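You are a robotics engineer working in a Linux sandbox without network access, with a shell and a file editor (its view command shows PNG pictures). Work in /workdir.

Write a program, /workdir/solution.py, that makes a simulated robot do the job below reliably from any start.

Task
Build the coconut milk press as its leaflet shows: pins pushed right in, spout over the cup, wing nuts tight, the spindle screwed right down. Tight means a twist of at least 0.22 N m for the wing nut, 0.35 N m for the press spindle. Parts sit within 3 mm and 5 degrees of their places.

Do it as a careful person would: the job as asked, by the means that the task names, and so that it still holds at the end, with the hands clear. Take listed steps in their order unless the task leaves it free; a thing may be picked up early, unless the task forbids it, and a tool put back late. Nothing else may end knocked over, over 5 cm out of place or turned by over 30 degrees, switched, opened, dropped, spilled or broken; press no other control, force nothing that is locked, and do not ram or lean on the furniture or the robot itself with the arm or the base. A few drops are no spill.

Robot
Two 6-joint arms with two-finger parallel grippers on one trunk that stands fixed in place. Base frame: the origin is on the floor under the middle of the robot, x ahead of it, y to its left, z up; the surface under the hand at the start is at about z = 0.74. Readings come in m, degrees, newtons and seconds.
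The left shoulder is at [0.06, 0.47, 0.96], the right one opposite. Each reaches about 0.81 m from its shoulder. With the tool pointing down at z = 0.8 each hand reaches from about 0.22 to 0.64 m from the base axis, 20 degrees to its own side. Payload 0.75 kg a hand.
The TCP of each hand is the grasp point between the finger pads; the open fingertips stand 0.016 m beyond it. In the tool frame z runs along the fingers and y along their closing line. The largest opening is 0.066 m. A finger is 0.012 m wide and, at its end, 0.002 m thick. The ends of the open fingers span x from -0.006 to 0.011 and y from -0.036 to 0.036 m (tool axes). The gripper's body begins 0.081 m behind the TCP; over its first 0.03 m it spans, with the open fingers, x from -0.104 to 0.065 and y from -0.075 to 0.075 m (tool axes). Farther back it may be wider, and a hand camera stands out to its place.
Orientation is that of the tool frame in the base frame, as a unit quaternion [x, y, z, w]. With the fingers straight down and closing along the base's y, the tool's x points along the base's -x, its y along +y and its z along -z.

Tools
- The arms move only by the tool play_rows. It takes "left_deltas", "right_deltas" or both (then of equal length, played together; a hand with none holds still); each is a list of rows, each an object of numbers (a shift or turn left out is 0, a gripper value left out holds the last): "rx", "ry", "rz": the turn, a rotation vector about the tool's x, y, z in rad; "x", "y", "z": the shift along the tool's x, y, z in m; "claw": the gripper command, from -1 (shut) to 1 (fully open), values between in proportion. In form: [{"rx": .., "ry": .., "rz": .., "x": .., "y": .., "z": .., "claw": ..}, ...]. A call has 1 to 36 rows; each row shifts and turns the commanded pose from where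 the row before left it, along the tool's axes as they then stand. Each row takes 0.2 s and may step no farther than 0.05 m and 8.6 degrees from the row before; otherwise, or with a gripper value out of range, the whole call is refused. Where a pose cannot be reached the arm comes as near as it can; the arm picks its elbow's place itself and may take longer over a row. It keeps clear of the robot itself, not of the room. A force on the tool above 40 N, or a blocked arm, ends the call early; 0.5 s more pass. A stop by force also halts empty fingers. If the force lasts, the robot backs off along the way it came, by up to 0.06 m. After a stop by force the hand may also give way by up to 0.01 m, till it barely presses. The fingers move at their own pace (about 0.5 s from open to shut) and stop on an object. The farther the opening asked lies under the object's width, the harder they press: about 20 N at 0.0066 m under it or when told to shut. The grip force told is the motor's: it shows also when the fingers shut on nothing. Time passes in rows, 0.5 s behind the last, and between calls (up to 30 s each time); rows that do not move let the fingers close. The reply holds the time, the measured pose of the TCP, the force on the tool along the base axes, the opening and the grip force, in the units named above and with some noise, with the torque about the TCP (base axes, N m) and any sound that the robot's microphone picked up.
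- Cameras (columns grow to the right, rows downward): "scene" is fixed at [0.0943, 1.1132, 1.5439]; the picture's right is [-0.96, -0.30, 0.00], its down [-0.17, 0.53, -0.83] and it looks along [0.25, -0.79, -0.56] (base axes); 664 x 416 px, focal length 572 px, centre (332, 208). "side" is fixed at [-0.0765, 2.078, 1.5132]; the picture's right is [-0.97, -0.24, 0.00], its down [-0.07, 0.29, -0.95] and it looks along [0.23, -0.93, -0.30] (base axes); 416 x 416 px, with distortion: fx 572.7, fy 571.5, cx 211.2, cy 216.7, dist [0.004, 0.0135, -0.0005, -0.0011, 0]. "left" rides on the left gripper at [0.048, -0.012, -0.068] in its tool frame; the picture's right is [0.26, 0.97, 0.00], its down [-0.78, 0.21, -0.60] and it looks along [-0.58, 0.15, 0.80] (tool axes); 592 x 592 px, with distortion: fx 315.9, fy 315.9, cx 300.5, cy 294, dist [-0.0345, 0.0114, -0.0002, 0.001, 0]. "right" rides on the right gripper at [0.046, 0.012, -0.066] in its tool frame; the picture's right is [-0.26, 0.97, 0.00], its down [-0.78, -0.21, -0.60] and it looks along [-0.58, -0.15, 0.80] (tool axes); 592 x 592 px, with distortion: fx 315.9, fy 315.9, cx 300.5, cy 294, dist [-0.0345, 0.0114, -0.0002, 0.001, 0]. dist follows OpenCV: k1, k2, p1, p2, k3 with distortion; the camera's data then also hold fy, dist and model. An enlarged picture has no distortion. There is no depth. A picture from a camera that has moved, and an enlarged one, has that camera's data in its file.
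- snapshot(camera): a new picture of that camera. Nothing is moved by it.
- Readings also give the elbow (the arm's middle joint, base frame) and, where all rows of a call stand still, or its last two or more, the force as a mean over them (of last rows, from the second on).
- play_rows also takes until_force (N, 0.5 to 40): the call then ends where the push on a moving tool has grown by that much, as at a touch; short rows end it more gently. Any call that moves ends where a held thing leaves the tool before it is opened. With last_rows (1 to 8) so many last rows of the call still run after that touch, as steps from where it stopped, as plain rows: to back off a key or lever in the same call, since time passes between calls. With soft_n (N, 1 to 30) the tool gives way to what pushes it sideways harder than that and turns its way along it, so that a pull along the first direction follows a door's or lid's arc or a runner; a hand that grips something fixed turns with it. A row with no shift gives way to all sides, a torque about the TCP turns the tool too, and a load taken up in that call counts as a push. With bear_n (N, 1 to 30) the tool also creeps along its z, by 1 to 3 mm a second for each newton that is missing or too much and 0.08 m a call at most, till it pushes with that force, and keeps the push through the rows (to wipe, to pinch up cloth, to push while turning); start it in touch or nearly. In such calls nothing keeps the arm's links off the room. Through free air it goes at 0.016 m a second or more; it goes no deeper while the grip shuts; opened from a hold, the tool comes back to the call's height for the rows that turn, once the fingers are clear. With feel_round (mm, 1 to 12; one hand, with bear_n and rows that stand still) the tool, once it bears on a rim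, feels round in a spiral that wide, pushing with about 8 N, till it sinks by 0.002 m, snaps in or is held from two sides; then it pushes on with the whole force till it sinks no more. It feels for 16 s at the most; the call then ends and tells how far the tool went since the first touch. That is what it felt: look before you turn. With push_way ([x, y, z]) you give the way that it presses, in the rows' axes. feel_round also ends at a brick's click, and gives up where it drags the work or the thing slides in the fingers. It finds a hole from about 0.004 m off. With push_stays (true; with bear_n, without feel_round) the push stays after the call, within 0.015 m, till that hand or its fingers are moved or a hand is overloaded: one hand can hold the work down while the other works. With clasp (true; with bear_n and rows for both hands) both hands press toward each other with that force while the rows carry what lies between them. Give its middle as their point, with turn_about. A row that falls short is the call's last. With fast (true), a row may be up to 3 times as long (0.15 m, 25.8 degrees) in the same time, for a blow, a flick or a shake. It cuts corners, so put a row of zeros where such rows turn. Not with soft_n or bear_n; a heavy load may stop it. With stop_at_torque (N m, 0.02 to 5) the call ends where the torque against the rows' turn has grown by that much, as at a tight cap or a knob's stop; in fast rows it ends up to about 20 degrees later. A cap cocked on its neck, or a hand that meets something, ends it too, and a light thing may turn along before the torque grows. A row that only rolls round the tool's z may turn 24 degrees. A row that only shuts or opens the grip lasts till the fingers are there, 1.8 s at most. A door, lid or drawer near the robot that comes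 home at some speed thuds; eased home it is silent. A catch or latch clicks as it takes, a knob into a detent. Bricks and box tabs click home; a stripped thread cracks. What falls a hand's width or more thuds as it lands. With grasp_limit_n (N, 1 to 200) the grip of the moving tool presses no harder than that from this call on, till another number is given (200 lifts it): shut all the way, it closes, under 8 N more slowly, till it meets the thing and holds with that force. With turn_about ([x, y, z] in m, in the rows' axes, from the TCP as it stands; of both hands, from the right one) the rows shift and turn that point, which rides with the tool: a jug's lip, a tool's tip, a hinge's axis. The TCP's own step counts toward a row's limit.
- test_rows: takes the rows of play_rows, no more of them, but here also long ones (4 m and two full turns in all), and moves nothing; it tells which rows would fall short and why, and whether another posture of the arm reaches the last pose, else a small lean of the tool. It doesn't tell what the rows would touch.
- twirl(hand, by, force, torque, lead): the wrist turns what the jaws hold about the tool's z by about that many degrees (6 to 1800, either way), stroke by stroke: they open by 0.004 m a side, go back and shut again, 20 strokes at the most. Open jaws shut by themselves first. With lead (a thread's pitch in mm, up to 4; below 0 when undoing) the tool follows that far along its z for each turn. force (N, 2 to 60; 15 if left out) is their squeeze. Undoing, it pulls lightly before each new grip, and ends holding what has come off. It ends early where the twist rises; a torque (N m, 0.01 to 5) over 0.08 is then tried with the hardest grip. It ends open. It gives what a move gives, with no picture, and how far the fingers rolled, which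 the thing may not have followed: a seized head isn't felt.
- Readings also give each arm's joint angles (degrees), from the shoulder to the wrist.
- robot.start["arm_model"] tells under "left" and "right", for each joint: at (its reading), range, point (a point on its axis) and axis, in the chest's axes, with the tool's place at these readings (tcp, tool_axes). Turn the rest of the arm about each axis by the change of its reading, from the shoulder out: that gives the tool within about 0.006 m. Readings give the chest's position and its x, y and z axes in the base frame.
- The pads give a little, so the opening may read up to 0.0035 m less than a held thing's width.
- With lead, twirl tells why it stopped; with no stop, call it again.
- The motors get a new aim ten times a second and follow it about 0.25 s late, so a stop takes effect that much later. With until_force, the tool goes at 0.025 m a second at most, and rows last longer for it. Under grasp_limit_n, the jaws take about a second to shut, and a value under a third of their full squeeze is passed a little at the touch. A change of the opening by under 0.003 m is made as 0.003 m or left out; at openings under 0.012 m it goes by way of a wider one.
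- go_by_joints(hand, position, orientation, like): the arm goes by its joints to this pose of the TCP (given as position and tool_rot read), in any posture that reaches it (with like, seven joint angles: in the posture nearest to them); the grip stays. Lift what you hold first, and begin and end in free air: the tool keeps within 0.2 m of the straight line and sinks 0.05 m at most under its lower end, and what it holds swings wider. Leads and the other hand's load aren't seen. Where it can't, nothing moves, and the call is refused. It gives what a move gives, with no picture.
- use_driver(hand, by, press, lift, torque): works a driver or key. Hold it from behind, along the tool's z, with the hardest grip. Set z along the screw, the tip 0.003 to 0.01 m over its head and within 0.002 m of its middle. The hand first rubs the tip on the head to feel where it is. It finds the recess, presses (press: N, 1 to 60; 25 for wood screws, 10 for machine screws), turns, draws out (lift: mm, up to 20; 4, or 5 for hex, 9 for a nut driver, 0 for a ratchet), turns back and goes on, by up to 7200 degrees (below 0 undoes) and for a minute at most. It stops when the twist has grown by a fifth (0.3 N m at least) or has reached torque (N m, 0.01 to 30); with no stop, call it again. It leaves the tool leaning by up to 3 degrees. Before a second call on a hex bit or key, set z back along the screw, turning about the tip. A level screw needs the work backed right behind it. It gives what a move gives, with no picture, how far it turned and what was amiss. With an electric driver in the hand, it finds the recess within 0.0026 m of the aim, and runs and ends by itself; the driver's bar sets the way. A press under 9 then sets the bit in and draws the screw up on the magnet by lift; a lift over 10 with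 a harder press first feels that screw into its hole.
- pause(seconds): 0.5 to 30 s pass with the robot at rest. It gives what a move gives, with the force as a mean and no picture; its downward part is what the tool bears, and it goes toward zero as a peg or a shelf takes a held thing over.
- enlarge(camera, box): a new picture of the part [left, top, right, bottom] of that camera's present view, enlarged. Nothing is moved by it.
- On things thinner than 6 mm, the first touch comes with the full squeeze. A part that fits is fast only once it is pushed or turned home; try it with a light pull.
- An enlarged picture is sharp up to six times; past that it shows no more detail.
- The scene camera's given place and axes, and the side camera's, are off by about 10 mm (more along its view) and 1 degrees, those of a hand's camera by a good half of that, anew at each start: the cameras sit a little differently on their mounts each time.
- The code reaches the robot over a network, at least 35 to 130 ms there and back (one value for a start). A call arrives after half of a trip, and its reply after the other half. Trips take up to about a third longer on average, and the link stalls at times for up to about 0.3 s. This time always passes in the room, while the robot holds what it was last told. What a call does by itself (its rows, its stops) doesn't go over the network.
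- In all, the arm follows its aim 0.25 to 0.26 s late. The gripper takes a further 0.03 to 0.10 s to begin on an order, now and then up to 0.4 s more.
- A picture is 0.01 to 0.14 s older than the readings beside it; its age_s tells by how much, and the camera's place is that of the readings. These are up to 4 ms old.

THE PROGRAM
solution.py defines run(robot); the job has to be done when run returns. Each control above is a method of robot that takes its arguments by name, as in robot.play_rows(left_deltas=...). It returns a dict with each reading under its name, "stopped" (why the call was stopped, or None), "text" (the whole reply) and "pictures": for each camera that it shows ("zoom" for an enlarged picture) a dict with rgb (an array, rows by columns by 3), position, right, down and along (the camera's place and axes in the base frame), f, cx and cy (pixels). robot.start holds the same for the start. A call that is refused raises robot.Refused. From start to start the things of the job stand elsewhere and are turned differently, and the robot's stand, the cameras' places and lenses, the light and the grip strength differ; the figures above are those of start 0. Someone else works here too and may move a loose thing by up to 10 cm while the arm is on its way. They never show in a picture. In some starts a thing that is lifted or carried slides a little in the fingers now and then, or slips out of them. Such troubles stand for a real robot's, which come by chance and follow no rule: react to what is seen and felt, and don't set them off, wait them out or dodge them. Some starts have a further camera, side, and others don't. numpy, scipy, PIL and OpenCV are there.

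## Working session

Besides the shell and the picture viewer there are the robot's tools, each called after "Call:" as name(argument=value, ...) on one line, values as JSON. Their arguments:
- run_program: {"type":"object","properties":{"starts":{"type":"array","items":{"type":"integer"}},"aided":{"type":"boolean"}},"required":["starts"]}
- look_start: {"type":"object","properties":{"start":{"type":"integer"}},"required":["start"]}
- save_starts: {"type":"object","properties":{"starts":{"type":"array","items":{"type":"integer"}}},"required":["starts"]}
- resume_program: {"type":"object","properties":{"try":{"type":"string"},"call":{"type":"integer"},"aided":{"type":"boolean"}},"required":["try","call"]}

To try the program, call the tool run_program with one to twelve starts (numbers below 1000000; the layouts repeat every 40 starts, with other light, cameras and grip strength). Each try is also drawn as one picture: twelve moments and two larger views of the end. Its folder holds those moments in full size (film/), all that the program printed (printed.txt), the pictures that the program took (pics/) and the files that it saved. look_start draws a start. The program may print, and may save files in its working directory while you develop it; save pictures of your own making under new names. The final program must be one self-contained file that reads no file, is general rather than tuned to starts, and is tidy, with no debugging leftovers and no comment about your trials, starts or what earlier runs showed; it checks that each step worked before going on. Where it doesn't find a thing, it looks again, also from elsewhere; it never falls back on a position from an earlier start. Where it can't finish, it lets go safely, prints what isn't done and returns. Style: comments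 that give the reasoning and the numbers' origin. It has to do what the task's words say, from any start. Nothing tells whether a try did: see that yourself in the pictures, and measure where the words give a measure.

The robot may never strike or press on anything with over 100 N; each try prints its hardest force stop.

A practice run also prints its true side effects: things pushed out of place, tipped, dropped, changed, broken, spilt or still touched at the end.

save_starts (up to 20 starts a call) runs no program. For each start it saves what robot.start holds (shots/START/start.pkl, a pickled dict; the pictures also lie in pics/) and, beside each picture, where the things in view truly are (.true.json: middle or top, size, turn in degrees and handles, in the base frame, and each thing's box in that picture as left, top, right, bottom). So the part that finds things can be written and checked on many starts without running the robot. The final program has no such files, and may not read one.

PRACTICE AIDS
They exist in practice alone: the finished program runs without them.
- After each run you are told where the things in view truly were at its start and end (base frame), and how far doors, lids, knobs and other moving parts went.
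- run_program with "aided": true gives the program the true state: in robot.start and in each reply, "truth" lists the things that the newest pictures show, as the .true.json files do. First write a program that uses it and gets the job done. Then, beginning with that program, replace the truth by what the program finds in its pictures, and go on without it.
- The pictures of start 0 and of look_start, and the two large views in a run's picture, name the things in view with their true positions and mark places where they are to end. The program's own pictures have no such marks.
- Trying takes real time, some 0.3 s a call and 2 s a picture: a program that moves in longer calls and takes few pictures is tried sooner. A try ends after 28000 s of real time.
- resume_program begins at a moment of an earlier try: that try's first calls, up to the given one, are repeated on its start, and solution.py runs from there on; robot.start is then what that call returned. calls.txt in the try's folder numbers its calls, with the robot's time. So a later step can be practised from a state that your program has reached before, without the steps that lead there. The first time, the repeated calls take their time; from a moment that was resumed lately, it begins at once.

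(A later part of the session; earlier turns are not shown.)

Call:
run_program(starts=[40,41,42,43,44,45,46,47,48,49])

```text
start 40: the program ran to its end; ended at 1524 s after 886 calls; force stops 0; side effects: none; picture: runs/043_start40/film.png
truly, at the start (base frame, m): press base middle [0.502, 0.072, 0.768], turned -97.0 degrees; white milk cup middle [0.441, 0.435, 0.767], turned -168.0 degrees; drip pan middle [0.419, 0.294, 0.763], turned 19.0 degrees; press basket middle [0.61, 0.42, 0.78], turned -53.0 degrees; press plunger middle [0.58, 0.264, 0.785], turned -107.0 degrees; press post middle [0.57, -0.13, 0.831], turned -90.0 degrees; locking pin middle [0.31, -0.06, 0.747], turned 154.0 degrees; press post middle [0.57, -0.19, 0.831], turned -90.0 degrees; locking pin middle [0.315, -0.219, 0.755], turned 138.0 degrees; press crosshead middle [0.48, -0.215, 0.761], turned -90.0 degrees; wing nut middle [0.287, -0.287, 0.748], turned 81.0 degrees; wing nut middle [0.358, -0.303, 0.756], turned 132.0 degrees; press spindle middle [0.461, -0.351, 0.755], turned 40.0 degrees; press frame board middle [0.47, -0.215, 0.765], turned -90.0 degrees; press basket board middle [0.473, 0.353, 0.744], turned -87.0 degrees
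truly, at the end (base frame, m): press base middle [0.357, 0.043, 0.768], turned -93.0 degrees; white milk cup middle [0.296, 0.044, 0.771], turned 56.0 degrees; drip pan middle [0.376, 0.042, 0.803], turned -91.0 degrees; press basket middle [0.389, 0.043, 0.832], turned -97.0 degrees; press plunger middle [0.388, 0.043, 0.837], turned -124.0 degrees; press post middle [0.386, -0.039, 0.835], turned -94.0 degrees; locking pin middle [0.382, 0.122, 0.768], turned -94.0 degrees; press post middle [0.393, 0.121, 0.835], turned -93.0 degrees; locking pin middle [0.374, -0.038, 0.768], turned -93.0 degrees; press crosshead middle [0.39, 0.042, 0.903], turned -93.0 degrees; wing nut middle [0.386, -0.039, 0.917], turned -158.0 degrees; wing nut middle [0.393, 0.121, 0.917], turned 161.0 degrees; press spindle middle [0.39, 0.042, 0.919], turned -169.0 degrees; press basket board middle [0.473, 0.353, 0.744], turned -87.0 degrees
The press is built.
== cpu 99 s, mem 372 MB, robot 1524.4 s, wall 1916

start 41: the program ran to its end; ended at 1685 s after 938 calls; force stops 0; side effects: none; picture: runs/043_start41/film.png
truly, at the start (base frame, m): press base middle [0.469, 0.03, 0.768], turned -91.0 degrees; white milk cup middle [0.33, 0.394, 0.767], turned 144.0 degrees; drip pan middle [0.386, 0.254, 0.763], turned -20.0 degrees; press basket middle [0.652, 0.396, 0.777], turned -20.0 degrees; press plunger middle [0.53, 0.316, 0.785], turned 167.0 degrees; press post middle [0.575, -0.146, 0.831], turned -87.0 degrees; locking pin middle [0.352, -0.112, 0.755], turned -43.0 degrees; press post middle [0.578, -0.206, 0.831], turned -87.0 degrees; locking pin middle [0.374, -0.224, 0.755], turned -45.0 degrees; press crosshead middle [0.489, -0.236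, 0.761], turned -87.0 degrees; wing nut middle [0.309, -0.416, 0.748], turned 146.0 degrees; wing nut middle [0.415, -0.326, 0.756], turned -19.0 degrees; press spindle middle [0.545, -0.377, 0.755], turned 135.0 degrees; press frame board middle [0.479, -0.237, 0.765], turned -87.0 degrees; press basket board middle [0.468, 0.334, 0.744], turned -90.0 degrees
truly, at the end (base frame, m): press base middle [0.363, 0.049, 0.768], turned -91.0 degrees; white milk cup middle [0.301, 0.048, 0.771], turned -67.0 degrees; drip pan middle [0.382, 0.049, 0.803], turned -91.0 degrees; press basket middle [0.395, 0.048, 0.832], turned -51.0 degrees; press plunger middle [0.396, 0.047, 0.837], turned 136.0 degrees; press post middle [0.394, -0.031, 0.835], turned -93.0 degrees; locking pin middle [0.384, 0.129, 0.768], turned -92.0 degrees; press post middle [0.396, 0.129, 0.835], turned -93.0 degrees; locking pin middle [0.383, -0.031, 0.768], turned -91.0 degrees; press crosshead middle [0.395, 0.049, 0.903], turned 90.0 degrees; wing nut middle [0.396, 0.129, 0.917], turned 165.0 degrees; wing nut middle [0.394, -0.031, 0.917], turned -166.0 degrees; press spindle middle [0.395, 0.049, 0.919], turned 89.0 degrees; press basket board middle [0.468, 0.334, 0.744], turned -90.0 degrees
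Trouble: the pin doesn't sit right.
Trouble: the pin doesn't sit right.
Trouble: the fingers shut to 0 mm on the wing nut.
Trouble: the wing nut isn't where it was seen.
The press is built.
== cpu 109 s, mem 391 MB, robot 1685.4 s, wall 2119

start 42: the program ran to its end; ended at 751 s after 458 calls; force stops 0; side effects: none; picture: runs/043_start42/film.png
truly, at the start (base frame, m): press base middle [0.417, -0.035, 0.768], turned -92.0 degrees; white milk cup middle [0.298, 0.364, 0.767], turned -137.0 degrees; drip pan middle [0.456, 0.235, 0.763], turned -170.0 degrees; press basket middle [0.626, 0.321, 0.777], turned 92.0 degrees; press plunger middle [0.588, 0.153, 0.783], turned 90.0 degrees; press post middle [0.513, -0.215, 0.831], turned -88.0 degrees; locking pin middle [0.283, -0.179, 0.755], turned -16.0 degrees; press post middle [0.515, -0.275, 0.831], turned -88.0 degrees; locking pin middle [0.331, -0.295, 0.755], turned -51.0 degrees; press crosshead middle [0.426, -0.304, 0.761], turned -88.0 degrees; wing nut middle [0.286, -0.427, 0.756], turned 97.0 degrees; wing nut middle [0.358, -0.392, 0.756], turned 22.0 degrees; press spindle middle [0.544, -0.392, 0.76], turned 113.0 degrees; press frame board middle [0.416, -0.304, 0.765], turned -88.0 degrees; press basket board middle [0.437, 0.284, 0.744], turned -95.0 degrees
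truly, at the end (base frame, m): press base middle [0.354, -0.025, 0.768], turned -98.0 degrees; white milk cup middle [0.293, -0.018, 0.771], turned 35.0 degrees; drip pan middle [0.456, 0.235, 0.763], turned -170.0 degrees; press basket middle [0.626, 0.321, 0.777], turned 92.0 degrees; press plunger middle [0.588, 0.153, 0.783], turned 90.0 degrees; press post middle [0.396, 0.05, 0.835], turned -98.0 degrees; locking pin middle [0.283, -0.179, 0.755], turned -16.0 degrees; press post middle [0.428, -0.089, 0.779], turned -82.0 degrees; locking pin middle [0.331, -0.295, 0.755], turned -51.0 degrees; press crosshead middle [0.426, -0.304, 0.761], turned -88.0 degrees; wing nut middle [0.286, -0.427, 0.756], turned 97.0 degrees; wing nut middle [0.358, -0.392, 0.756], turned 22.0 degrees; press spindle middle [0.545, -0.394, 0.76], turned 113.0 degrees; press frame board middle [0.416, -0.304, 0.765], turned -88.0 degrees; press basket board middle [0.437, 0.284, 0.744], turned -95.0 degrees
Trouble: the base isn't where it was seen.
Trouble: the right arm stopped: stopped in row 16 (right hand): the held thing left the tool; the commanded pose is now the measured one.
Trouble: the post isn't where it was seen.
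Trouble: the post isn't where it was seen.
Trouble: the post isn't where it was seen.
Trouble: the post lies otherwise than it seemed.
Trouble: the post isn't where it was seen.
Trouble: the post lies otherwise than it seemed.
Trouble: the fingers shut to 0 mm on the post.
Trouble: the post lies otherwise than it seemed.
Trouble: the post lies otherwise than it seemed.
Trouble: the post isn't where it was seen.
Trouble: the post lies otherwise than it seemed.
Trouble: the fingers shut to 0 mm on the post.
Trouble: the fingers shut to 0 mm on the post.
Trouble: the fingers shut to 0 mm on the post.
Giving up: the fingers shut to 0 mm on the post.
Not done: right post, left pin, right pin, pan, basket, plunger, crosshead, left nut, right nut, spindle.
== cpu 113 s, mem 434 MB, robot 750.8 s, wall 766

start 43: the program ran to its end; ended at 1660 s after 904 calls; force stops 0; side effects: none; picture: runs/043_start43/film.png
truly, at the start (base frame, m): press base middle [0.509, 0.004, 0.768], turned -88.0 degrees; white milk cup middle [0.52, 0.212, 0.766], turned -50.0 degrees; drip pan middle [0.357, 0.492, 0.758], turned -175.0 degrees; press basket middle [0.335, 0.291, 0.78], turned -111.0 degrees; press plunger middle [0.324, 0.148, 0.777], turned 91.0 degrees; press post middle [0.556, -0.164, 0.831], turned -85.0 degrees; locking pin middle [0.393, -0.194, 0.755], turned -177.0 degrees; press post middle [0.561, -0.224, 0.831], turned -85.0 degrees; locking pin middle [0.355, -0.276, 0.755], turned 110.0 degrees; press crosshead middle [0.473, -0.256, 0.761], turned -85.0 degrees; wing nut middle [0.354, -0.386, 0.756], turned -102.0 degrees; wing nut middle [0.434, -0.361, 0.756], turned 77.0 degrees; press spindle middle [0.62, -0.39, 0.752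], turned 126.0 degrees; press frame board middle [0.463, -0.257, 0.765], turned -85.0 degrees; press basket board middle [0.448, 0.341, 0.744], turned -88.0 degrees
truly, at the end (base frame, m): press base middle [0.37, -0.036, 0.768], turned -88.0 degrees; white milk cup middle [0.31, -0.039, 0.771], turned 11.0 degrees; drip pan middle [0.389, -0.035, 0.803], turned -88.0 degrees; press basket middle [0.403, -0.035, 0.832], turned 55.0 degrees; press plunger middle [0.404, -0.036, 0.837], turned -42.0 degrees; press post middle [0.406, -0.114, 0.835], turned -89.0 degrees; locking pin middle [0.395, -0.115, 0.768], turned -88.0 degrees; press post middle [0.399, 0.046, 0.835], turned -88.0 degrees; locking pin middle [0.388, 0.045, 0.768], turned -88.0 degrees; press crosshead middle [0.403, -0.035, 0.903], turned 93.0 degrees; wing nut middle [0.406, -0.114, 0.917], turned -153.0 degrees; wing nut middle [0.399, 0.046, 0.917], turned 108.0 degrees; press spindle middle [0.403, -0.035, 0.919], turned 77.0 degrees; press basket board middle [0.448, 0.341, 0.744], turned -88.0 degrees; press frame board middle [0.463, -0.26, 0.765], turned -85.0 degrees
Trouble: the left arm stopped: stopped in row 2 (left hand): the held thing left the tool; the commanded pose is now the measured one.
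The press is built.
== cpu 131 s, mem 388 MB, robot 1659.8 s, wall 2059

start 44: the program ran to its end; ended at 1360 s after 815 calls; force stops 2, the hardest at 42 N; side effects: none; picture: runs/043_start44/film.png
truly, at the start (base frame, m): press base middle [0.481, 0.071, 0.768], turned -108.0 degrees; white milk cup middle [0.457, 0.504, 0.764], turned 18.0 degrees; drip pan middle [0.359, 0.316, 0.763], turned -76.0 degrees; press basket middle [0.548, 0.438, 0.78], turned 79.0 degrees; press plunger middle [0.762, 0.365, 0.777], turned -115.0 degrees; press post middle [0.585, -0.128, 0.831], turned -87.0 degrees; locking pin middle [0.315, -0.108, 0.747], turned -42.0 degrees; press post middle [0.588, -0.188, 0.831], turned -87.0 degrees; locking pin middle [0.368, -0.228, 0.755], turned -158.0 degrees; press crosshead middle [0.5, -0.219, 0.761], turned -87.0 degrees; wing nut middle [0.34, -0.353, 0.749], turned 56.0 degrees; wing nut middle [0.437, -0.334, 0.756], turned 150.0 degrees; press spindle middle [0.578, -0.274, 0.793], turned -87.0 degrees; press frame board middle [0.49, -0.219, 0.765], turned -87.0 degrees; press basket board middle [0.469, 0.358, 0.744], turned -96.0 degrees
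truly, at the end (base frame, m): press base middle [0.358, 0.023, 0.768], turned -90.0 degrees; white milk cup middle [0.296, 0.022, 0.771], turned -101.0 degrees; drip pan middle [0.377, 0.023, 0.803], turned -90.0 degrees; press basket middle [0.548, 0.438, 0.78], turned 79.0 degrees; press plunger middle [0.762, 0.365, 0.777], turned -115.0 degrees; press post middle [0.391, -0.057, 0.835], turned -90.0 degrees; locking pin middle [0.379, -0.057, 0.768], turned -90.0 degrees; press post middle [0.391, 0.103, 0.835], turned -90.0 degrees; locking pin middle [0.379, 0.102, 0.768], turned -91.0 degrees; press crosshead middle [0.5, -0.218, 0.761], turned -87.0 degrees; wing nut middle [0.34, -0.353, 0.749], turned 56.0 degrees; wing nut middle [0.437, -0.334, 0.756], turned 150.0 degrees; press spindle middle [0.578, -0.274, 0.793], turned -87.0 degrees; press basket board middle [0.469, 0.358, 0.744], turned -96.0 degrees
Trouble: the base isn't where it was seen.
Trouble: the basket isn't where it was seen.
Trouble: the basket isn't where it was seen.
Trouble: the basket isn't where it was seen.
Trouble: the basket isn't where it was seen.
Trouble: the basket isn't where it was seen.
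Trouble: the basket isn't where it was seen.
Giving up: no loose basket is to be seen.
Not done: basket, plunger, crosshead, left nut, right nut, spindle.
== cpu 183 s, mem 373 MB, robot 1360.2 s, wall 1398

start 45: the program ran to its end; ended at 1687 s after 901 calls; force stops 1, the hardest at 40 N; side effects: none; picture: runs/043_start45/film.png
truly, at the start (base frame, m): press base middle [0.492, -0.052, 0.768], turned -96.0 degrees; white milk cup middle [0.542, 0.278, 0.767], turned -159.0 degrees; drip pan middle [0.404, 0.172, 0.763], turned -83.0 degrees; press basket middle [0.462, 0.386, 0.777], turned 94.0 degrees; press plunger middle [0.627, 0.154, 0.784], turned 14.0 degrees; press post middle [0.58, -0.283, 0.831], turned -105.0 degrees; locking pin middle [0.349, -0.2, 0.755], turned -22.0 degrees; press post middle [0.564, -0.341, 0.831], turned -105.0 degrees; locking pin middle [0.376, -0.291, 0.755], turned -105.0 degrees; press crosshead middle [0.471, -0.342, 0.761], turned -105.0 degrees; wing nut middle [0.316, -0.391, 0.756], turned 179.0 degrees; wing nut middle [0.389, -0.425, 0.756], turned -7.0 degrees; press spindle middle [0.599, -0.484, 0.754], turned -156.0 degrees; press frame board middle [0.461, -0.339, 0.765], turned -105.0 degrees; press basket board middle [0.456, 0.229, 0.744], turned -83.0 degrees
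truly, at the end (base frame, m): press base middle [0.355, -0.036, 0.768], turned -94.0 degrees; white milk cup middle [0.294, -0.03, 0.771], turned 151.0 degrees; drip pan middle [0.374, -0.037, 0.803], turned -95.0 degrees; press basket middle [0.387, -0.038, 0.832], turned -103.0 degrees; press plunger middle [0.387, -0.039, 0.837], turned 40.0 degrees; press post middle [0.381, -0.117, 0.835], turned -95.0 degrees; locking pin middle [0.382, 0.043, 0.768], turned -97.0 degrees; press post middle [0.392, 0.042, 0.835], turned -96.0 degrees; locking pin middle [0.37, -0.117, 0.768], turned -94.0 degrees; press crosshead middle [0.386, -0.038, 0.903], turned 86.0 degrees; wing nut middle [0.391, 0.042, 0.918], turned 159.0 degrees; wing nut middle [0.379, -0.117, 0.918], turned -156.0 degrees; press spindle middle [0.385, -0.038, 0.919], turned 71.0 degrees; press frame board middle [0.461, -0.339, 0.765], turned -105.0 degrees; press basket board middle [0.456, 0.229, 0.744], turned -83.0 degrees
Trouble: the base isn't where it was seen.
Trouble: the wing nut isn't where it was seen.
The press is built.
== cpu 121 s, mem 404 MB, robot 1687.4 s, wall 1991

start 46: the program ran to its end; ended at 1685 s after 870 calls; force stops 2, the hardest at 40 N; side effects: none; picture: runs/043_start46/film.png
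truly, at the start (base frame, m): press base middle [0.495, 0.085, 0.768], turned -83.0 degrees; white milk cup middle [0.37, 0.49, 0.767], turned 81.0 degrees; drip pan middle [0.353, 0.321, 0.763], turned -13.0 degrees; press basket middle [0.567, 0.475, 0.78], turned 179.0 degrees; press plunger middle [0.587, 0.345, 0.785], turned -72.0 degrees; press post middle [0.585, -0.133, 0.831], turned -89.0 degrees; locking pin middle [0.313, -0.218, 0.747], turned 65.0 degrees; press post middle [0.586, -0.193, 0.831], turned -89.0 degrees; locking pin middle [0.392, -0.245, 0.755], turned -72.0 degrees; press crosshead middle [0.497, -0.219, 0.761], turned -89.0 degrees; wing nut middle [0.355, -0.317, 0.756], turned 171.0 degrees; wing nut middle [0.472, -0.387, 0.748], turned 105.0 degrees; press spindle middle [0.588, -0.349, 0.76], turned 177.0 degrees; press frame board middle [0.487, -0.22, 0.765], turned -89.0 degrees
truly, at the end (base frame, m): press base middle [0.35, 0.043, 0.768], turned -88.0 degrees; white milk cup middle [0.289, 0.04, 0.771], turned -24.0 degrees; drip pan middle [0.368, 0.044, 0.803], turned -88.0 degrees; press basket middle [0.382, 0.044, 0.832], turned 15.0 degrees; press plunger middle [0.382, 0.042, 0.837], turned -101.0 degrees; press post middle [0.385, -0.036, 0.835], turned -90.0 degrees; locking pin middle [0.373, -0.036, 0.768], turned 89.0 degrees; press post middle [0.379, 0.124, 0.835], turned -90.0 degrees; locking pin middle [0.367, 0.124, 0.768], turned -90.0 degrees; press crosshead middle [0.382, 0.045, 0.903], turned 93.0 degrees; wing nut middle [0.379, 0.124, 0.917], turned 167.0 degrees; wing nut middle [0.385, -0.036, 0.917], turned -150.0 degrees; press spindle middle [0.382, 0.045, 0.919], turned 92.0 degrees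; press basket board middle [0.47, 0.391, 0.744], turned -92.0 degrees
Trouble: the pin isn't where it was seen.
Trouble: the right arm stopped: stopped in row 2 (right hand): the force on the tool passed its limit at 40 N (the readings are from after the stop); the commanded pose is now the measured one.
The press is built.
== cpu 127 s, mem 324 MB, robot 1685.1 s, wall 2061

start 47: the program ran to its end; ended at 1672 s after 893 calls; force stops 0; side effects: none; picture: runs/043_start47/film.png
truly, at the start (base frame, m): press base middle [0.432, 0.056, 0.768], turned -93.0 degrees; white milk cup middle [0.275, 0.464, 0.767], turned -144.0 degrees; drip pan middle [0.421, 0.293, 0.763], turned -167.0 degrees; press basket middle [0.558, 0.377, 0.78], turned 95.0 degrees; press plunger middle [0.583, 0.258, 0.783], turned -118.0 degrees; press post middle [0.52, -0.13, 0.831], turned -90.0 degrees; locking pin middle [0.326, -0.13, 0.755], turned -90.0 degrees; press post middle [0.52, -0.19, 0.831], turned -90.0 degrees; locking pin middle [0.326, -0.19, 0.755], turned -90.0 degrees; press crosshead middle [0.43, -0.215, 0.761], turned -90.0 degrees; wing nut middle [0.282, -0.247, 0.756], turned -15.0 degrees; wing nut middle [0.362, -0.367, 0.748], turned -41.0 degrees; press spindle middle [0.555, -0.313, 0.76], turned -16.0 degrees; press frame board middle [0.42, -0.215, 0.765], turned -90.0 degrees; press basket board middle [0.42, 0.377, 0.744], turned -90.0 degrees
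truly, at the end (base frame, m): press base middle [0.36, 0.039, 0.768], turned -92.0 degrees; white milk cup middle [0.299, 0.041, 0.771], turned -175.0 degrees; drip pan middle [0.379, 0.039, 0.803], turned -91.0 degrees; press basket middle [0.393, 0.039, 0.832], turned 49.0 degrees; press plunger middle [0.393, 0.038, 0.837], turned -136.0 degrees; press post middle [0.39, -0.042, 0.835], turned -93.0 degrees; locking pin middle [0.379, -0.041, 0.768], turned -92.0 degrees; press post middle [0.395, 0.118, 0.835], turned -93.0 degrees; locking pin middle [0.383, 0.119, 0.768], turned -93.0 degrees; press crosshead middle [0.393, 0.039, 0.903], turned -92.0 degrees; wing nut middle [0.394, 0.118, 0.917], turned 159.0 degrees; wing nut middle [0.39, -0.042, 0.917], turned -153.0 degrees; press spindle middle [0.392, 0.039, 0.919], turned 88.0 degrees; press basket board middle [0.42, 0.377, 0.744], turned -90.0 degrees; press frame board middle [0.42, -0.214, 0.765], turned -90.0 degrees; stirrer pan middle [0.63, -0.515, 0.776], turned -90.0 degrees
Trouble: the wing nut isn't where it was seen.
The press is built.
== cpu 111 s, mem 319 MB, robot 1671.4 s, wall 2070

start 48: the program ran to its end; ended at 729 s after 320 calls; force stops 0; side effects: none; picture: runs/043_start48/film.png
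truly, at the start (base frame, m): press base middle [0.461, -0.024, 0.768], turned -88.0 degrees; white milk cup middle [0.372, 0.38, 0.767], turned 63.0 degrees; drip pan middle [0.36, 0.193, 0.763], turned -1.0 degrees; press basket middle [0.602, 0.264, 0.78], turned -103.0 degrees; press plunger middle [0.575, 0.149, 0.785], turned 9.0 degrees; press post middle [0.555, -0.221, 0.831], turned -82.0 degrees; locking pin middle [0.308, -0.225, 0.759], turned -83.0 degrees; press post middle [0.563, -0.281, 0.831], turned -82.0 degrees; locking pin middle [0.37, -0.306, 0.755], turned -82.0 degrees; press crosshead middle [0.477, -0.317, 0.761], turned -82.0 degrees; wing nut middle [0.327, -0.344, 0.756], turned 4.0 degrees; wing nut middle [0.411, -0.35, 0.756], turned -33.0 degrees; press spindle middle [0.569, -0.401, 0.76], turned 87.0 degrees; press frame board middle [0.467, -0.319, 0.765], turned -82.0 degrees; press basket board middle [0.457, 0.245, 0.744], turned -98.0 degrees
truly, at the end (base frame, m): press base middle [0.461, -0.023, 0.768], turned -88.0 degrees; white milk cup middle [0.398, -0.025, 0.771], turned -136.0 degrees; drip pan middle [0.36, 0.193, 0.763], turned -1.0 degrees; press basket middle [0.602, 0.264, 0.78], turned -103.0 degrees; press plunger middle [0.575, 0.149, 0.785], turned 9.0 degrees; press post middle [0.52, -0.159, 0.833], turned -74.0 degrees; locking pin middle [0.281, -0.19, 0.747], turned -1.0 degrees; press post middle [0.306, -0.072, 0.75], turned 0.0 degrees; locking pin middle [0.343, -0.04, 0.747], turned 170.0 degrees; press crosshead middle [0.465, -0.224, 0.761], turned -76.0 degrees; wing nut middle [0.282, -0.085, 0.749], turned -61.0 degrees; wing nut middle [0.37, -0.151, 0.748], turned -79.0 degrees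; press spindle middle [0.65, -0.098, 0.752], turned -64.0 degrees; press frame board middle [0.467, -0.279, 0.765], turned -74.0 degrees; press basket board middle [0.457, 0.245, 0.744], turned -98.0 degrees
Trouble: the fingers shut to 0 mm on the post.
Trouble: the base isn't where it was seen.
Trouble: the fingers shut to 0 mm on the post.
Trouble: the base isn't where it was seen.
Trouble: the base isn't where it was seen.
Trouble: the base isn't where it was seen.
Trouble: the post doesn't show in the hand.
Trouble: the post doesn't show in the hand.
Trouble: the post isn't where it was seen.
Trouble: the post lies otherwise than it seemed.
Trouble: the left arm has no free way.
Trouble: the left arm has no free way.
Trouble: the left arm has no free way.
Trouble: the left arm has no free way.
Trouble: the left arm has no free way.
Trouble: the left arm has no free way.
Trouble: the left arm has no free way.
Trouble: the left arm has no free way.
Trouble: the left arm has no free way.
Trouble: the left arm has no free way.
Giving up: the left arm has no free way.
Not done: left post, right post, left pin, right pin, pan, basket, plunger, crosshead, left nut, right nut, spindle.
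== cpu 234 s, mem 480 MB, robot 729.4 s, wall 909

start 49: the program ran to its end; ended at 1634 s after 880 calls; force stops 0; side effects: none; picture: runs/043_start49/film.png
truly, at the start (base frame, m): press base middle [0.501, 0.004, 0.768], turned -94.0 degrees; white milk cup middle [0.426, 0.454, 0.765], turned -171.0 degrees; drip pan middle [0.388, 0.283, 0.763], turned 70.0 degrees; press basket middle [0.61, 0.434, 0.778], turned 92.0 degrees; press plunger middle [0.612, 0.221, 0.785], turned -148.0 degrees; press post middle [0.584, -0.201, 0.831], turned -93.0 degrees; locking pin middle [0.31, -0.183, 0.747], turned 179.0 degrees; press post middle [0.581, -0.261, 0.831], turned -93.0 degrees; locking pin middle [0.351, -0.275, 0.755], turned -2.0 degrees; press crosshead middle [0.49, -0.281, 0.761], turned -93.0 degrees; wing nut middle [0.367, -0.436, 0.748], turned -142.0 degrees; wing nut middle [0.409, -0.315, 0.756], turned 137.0 degrees; press spindle middle [0.6, -0.366, 0.76], turned -16.0 degrees; press frame board middle [0.48, -0.28, 0.765], turned -93.0 degrees; press basket board middle [0.467, 0.317, 0.744], turned -91.0 degrees
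truly, at the end (base frame, m): press base middle [0.358, -0.032, 0.768], turned -96.0 degrees; white milk cup middle [0.297, -0.028, 0.771], turned 5.0 degrees; drip pan middle [0.377, -0.034, 0.803], turned -95.0 degrees; press basket middle [0.39, -0.034, 0.832], turned 24.0 degrees; press plunger middle [0.39, -0.035, 0.837], turned -170.0 degrees; press post middle [0.382, -0.115, 0.835], turned 82.0 degrees; locking pin middle [0.387, 0.045, 0.768], turned 84.0 degrees; press post middle [0.397, 0.044, 0.835], turned -96.0 degrees; locking pin middle [0.371, -0.114, 0.768], turned -97.0 degrees; press crosshead middle [0.388, -0.036, 0.903], turned 84.0 degrees; wing nut middle [0.381, -0.115, 0.917], turned 22.0 degrees; wing nut middle [0.397, 0.044, 0.917], turned 159.0 degrees; press spindle middle [0.388, -0.036, 0.919], turned 68.0 degrees; press basket board middle [0.467, 0.317, 0.744], turned -91.0 degrees; press frame board middle [0.48, -0.28, 0.765], turned -93.0 degrees
The press is built.
== cpu 120 s, mem 370 MB, robot 1634.2 s, wall 2021
```

```bash
cd /workdir; W=170 dev/lg 043_start48 "## survey" | sed -n '8,90p' | grep -v "^left score\|^right score"
```

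```text
leaflet 0.7s [(0.83, [830, -3, 872]), (0.82, [830, -3, 872]), (0.82, [821, -2, 872]), (0.77, [822, -2, 872]), (0.47, [835, -178, 872])]
frame board 11.7s [(0.76, [470, -359, 765]), (0.46, [453, 244, 765]), (0.45, [453, 244, 765]), (0.43, [423, 222, 765]), (0.42, [619, -348, 765])]
 v15 close frame board 0.75 [ 471.8 -354.8 765. ] tilt 0
basket board 5.5s [(0.7, [453, 244, 744]), (0.69, [453, 244, 744]), (0.59, [425, 223, 744]), (0.56, [425, 223, 744]), (0.54, [425, 223, 744])]
 v16 close basket board 0.77 [453.42 244.33 744. ] tilt 0
pan 7.1s [(0.83, [342, 206, 759]), (0.69, [368, 205, 760]), (0.39, [643, 249, 757]), (0.37, [664, 242, 762]), (0.32, [631, 241, 759])]
 v17 close pan 0.87 [354.97 192.7 761.6 ] tilt 0
crosshead 0.6s [(0.9, [479, -358, 760]), (0.31, [470, -68, 765])]
 v18 close crosshead 0.83 [ 468.17 -346.92 762.1 ] tilt 2
post 0.2s [(0.79, [561, -266, 828]), (0.78, [568, -326, 829])]
 v19 close post 0.15 [ 560.93 -269.52 829.78] tilt 12
 v20 close post 0.53 [ 567.28 -307.39 811.79] tilt 5
basket 2.3s [(0.79, [596, 262, 780]), (0.73, [595, 262, 781]), (0.73, [595, 262, 781]), (0.73, [595, 262, 781]), (0.37, [498, -71, 793])]
 v21 close basket 0.79 [595.78 263.5 783.73] tilt 0
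plunger 1.8s [(0.92, [571, 146, 782]), (0.92, [571, 146, 782]), (0.91, [571, 146, 782]), (0.37, [576, -271, 791]), (0.3, [374, 376, 786])]
 v22 close plunger 0.87 [570.09 146.83 783.43] tilt 1
cup 1.1s [(0.88, [368, 380, 765]), (0.87, [368, 380, 765]), (0.87, [368, 380, 765]), (0.86, [368, 380, 765]), (0.63, [405, -71, 770])]
 v23 close cup 0.90 [367.91 379.64 765.99] tilt 0
spindle 10.5s [(0.76, [567, -449, 757]), (0.76, [567, -449, 757]), (0.47, [773, 553, 754]), (0.47, [773, 553, 754]), (0.46, [775, 546, 752])]
 v24 close spindle 0.88 [ 567.85 -407.13 755.09] tilt 91
pin 1.0s [(0.71, [372, -341, 755]), (0.55, [316, -258, 750]), (0.49, [403, -395, 759]), (0.44, [326, -389, 755]), (0.39, [801, 596, 748])]
 v25 close pin 0.23 [ 391.2 -343.1 774.11] tilt 14
 v26 close pin 0.14 [ 307.33 -243.48 756.52] tilt 96
 v27 close pin 0.25 [ 412.94 -360.4 775.3 ] tilt 9
wing nut 2.8s [(0.67, [328, -377, 754]), (0.66, [327, -376, 754]), (0.65, [328, -377, 754]), (0.64, [411, -386, 757]), (0.64, [411, -386, 756])]
 v28 close wing nut 0.14 [ 328.57 -354.25 757.98] tilt 85
 v29 close wing nut 0.18 [ 410.05 -358.6 757.64] tilt 95
 v30 close wing nut 0.19 [ 333.01 -339.38 763.67] tilt 48
 v31 close wing nut 0.19 [ 293.4 -225.51 763.83] tilt 61
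post 0.0s []
pin 0.6s [(0.58, [298, -244, 749]), (0.51, [291, -227, 748]), (0.47, [308, -380, 746]), (0.44, [355, -330, 754]), (0.44, [355, -330, 754])]
 v40 close pin 0.73 [ 303.95 -250.42 768.28] tilt 60
 v41 close pin 0.35 [ 320.37 -371.69 748.86] tilt 98
wing nut 2.9s [(0.74, [309, -366, 747]), (0.74, [309, -366, 747]), (0.73, [394, -375, 754]), (0.71, [394, -376, 751]), (0.71, [309, -366, 748])]
 v42 close wing nut 0.71 [ 322.11 -361.13 756.57] tilt 89
 v43 close wing nut 0.84 [ 414.72 -370.99 753.66] tilt 91
 v44 close wing nut 0.39 [ 364.12 -323.28 757.91] tilt 55
post 9.6s [(0.83, [573, 597, 747]), (0.81, [573, 567, 748]), (0.81, [573, 594, 748]), (0.8, [573, 589, 748]), (0.71, [250, -23, 749])]
 v45 close post 0.32 [571.44 583. 745.95] tilt 93
 v46 close post 0.39 [567.9 566.72 747.54] tilt 90
 v47 close post 0.63 [251.35 -17.92 757.77] tilt 87
 v48 close post 0.52 [723.19 120.8 758.15] tilt 86
pin 10.2s [(0.54, [298, -244, 750]), (0.54, [298, -244, 750]), (0.52, [291, -227, 748]), (0.5, [291, -227, 748]), (0.47, [280, -247, 766])]
 v49 close pin 0.53 [ 296.02 -229.47 760.43] tilt 72
 v50 close pin 0.13 [233.6 106.75 752.88] tilt 74
post 12.1s [(0.83, [557, -274, 823]), (0.75, [238, -260, 749]), (0.74, [238, -255, 747]), (0.74, [354, -9, 760]), (0.74, [353, -9, 761])]
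 v59 close post 0.80 [ 557.64 -284.17 825.33] tilt 2
pin 14.1s [(0.61, [355, -296, 754]), (0.61, [355, -296, 754]), (0.61, [355, -296, 755]), (0.54, [290, -212, 748]), (0.54, [290, -212, 748])]
 v60 close pin 0.74 [ 352.59 -311.86 759.1 ] tilt 91
== checkpoint survey call 118 t 279
## tow
tow 35.39936226285442 ('right', ([-0.11, -0.03, 0.02]), ([ 0.39, -0.04]), (2.380693786523856), ['post'])
 v61 hover 0.63 [-5.05 -4.9 2.27 8.75 -0.43 0.24]
 width 0.0 of 16.0 [ 0.51 -0.35 1.95 -0.04 0.04 0.05]
Trouble: the fingers shut to 0 mm on the post.
tow 35.39936226285442 ('right', ([-0.04, 0. , 0.05]), ([ 0.4 , -0.02]), (3.199514598036951), [])
 v62 hover 0.07 [ 0.49 -4.89 3.5 0.99 0.9 0.04]
Trouble: the base isn't where it was seen.
tow 39.858015336356544 ('right', ([-0.04, 0. , 0.05]), ([ 0.39, -0.04]), (2.3119219997423888), ['post'])
 v66 hover 0.59 [ -5.99 1.11 3.37 6.04 -10.14 -1.9 ]
 width 0.0 of 16.0 [-0.12 1.77 0.37 0.23 0.2 -0.14]
Trouble: the fingers shut to 0 mm on the post.
tow 44.365507085666735 ('right', ([-0.04, 0. , 0.05]), ([ 0.39, -0.03]), (2.814519466022584), [])
 v70 hover 0.15 [-6.2 5.36 8.12 1.22 2.61 -0.5 ]
Trouble: the base isn't where it was seen.
## cup
cup plan 0.02 True ('left', ([ 0., 0., 26.]), 54, 20, 20, ([ 0.41, -0.02, 0.75])) 0.0s
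 v71 hover 0.91 [ 2.56 5.29 -0. 0.06 0.03 0. ]
 width 54.0 of 54.0 [ 0.56 0.51 0.08 0.17 -0.02 0.39]
 v72 hold 0.81 share 1.00 [ 0.75 -0.44 0.59 0.69 0.89 -0.09]
 v73 hold 0.80 share 0.98 [-0.01 -0.01 0.01 -0.06 0.01 0. ]
 lined up, doubt 2.13 [ -3.85 6.88 -14.33 -2.15 0.29 1.61]
Trouble: the base isn't where it was seen.
 v78 hold 0.69 share 0.98 [-2.72 1.31 -7.32 -1.44 0.23 0.02]
```

```bash
cd /workdir; ls; wc -l src/*.py; ls runs | tail -15; cat dev/lg
```

```text
dev
mont.py
pics
runs
shots
solution.py
src
start0
tr.py
v
   152 src/00_head.py
   138 src/10_shape.py
   240 src/20_fit.py
   238 src/30_parts.py
   310 src/40_arm.py
   156 src/45_things.py
   174 src/50_rig.py
   240 src/55_eyes.py
   328 src/60_find.py
   210 src/70_plan.py
   352 src/75_hands.py
   119 src/80_tow.py
   125 src/85_screw.py
   232 src/90_job.py
  3014 total
040_start39
040_start65
040_start70
041_start36
042_start38
043_start40
043_start41
043_start42
043_start43
043_start44
043_start45
043_start46
043_start47
043_start48
043_start49
#!/bin/bash
# lg RUN FROM_PATTERN [TO_PATTERN]: part of a log without the noise
awk -v a="$2" -v b="${3:-ZZZ}" '$0~a{on=1} on&&$0~b{exit} on' /workdir/runs/$1/log.txt | grep -v "^$\|^!! $\|^     doubt${V:+ZZ}\|^      v${V:+ZZ}" | sed 's/np.float64//g; s/array//g; s/  */ /g' | cut -c1-${W:-190}
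```

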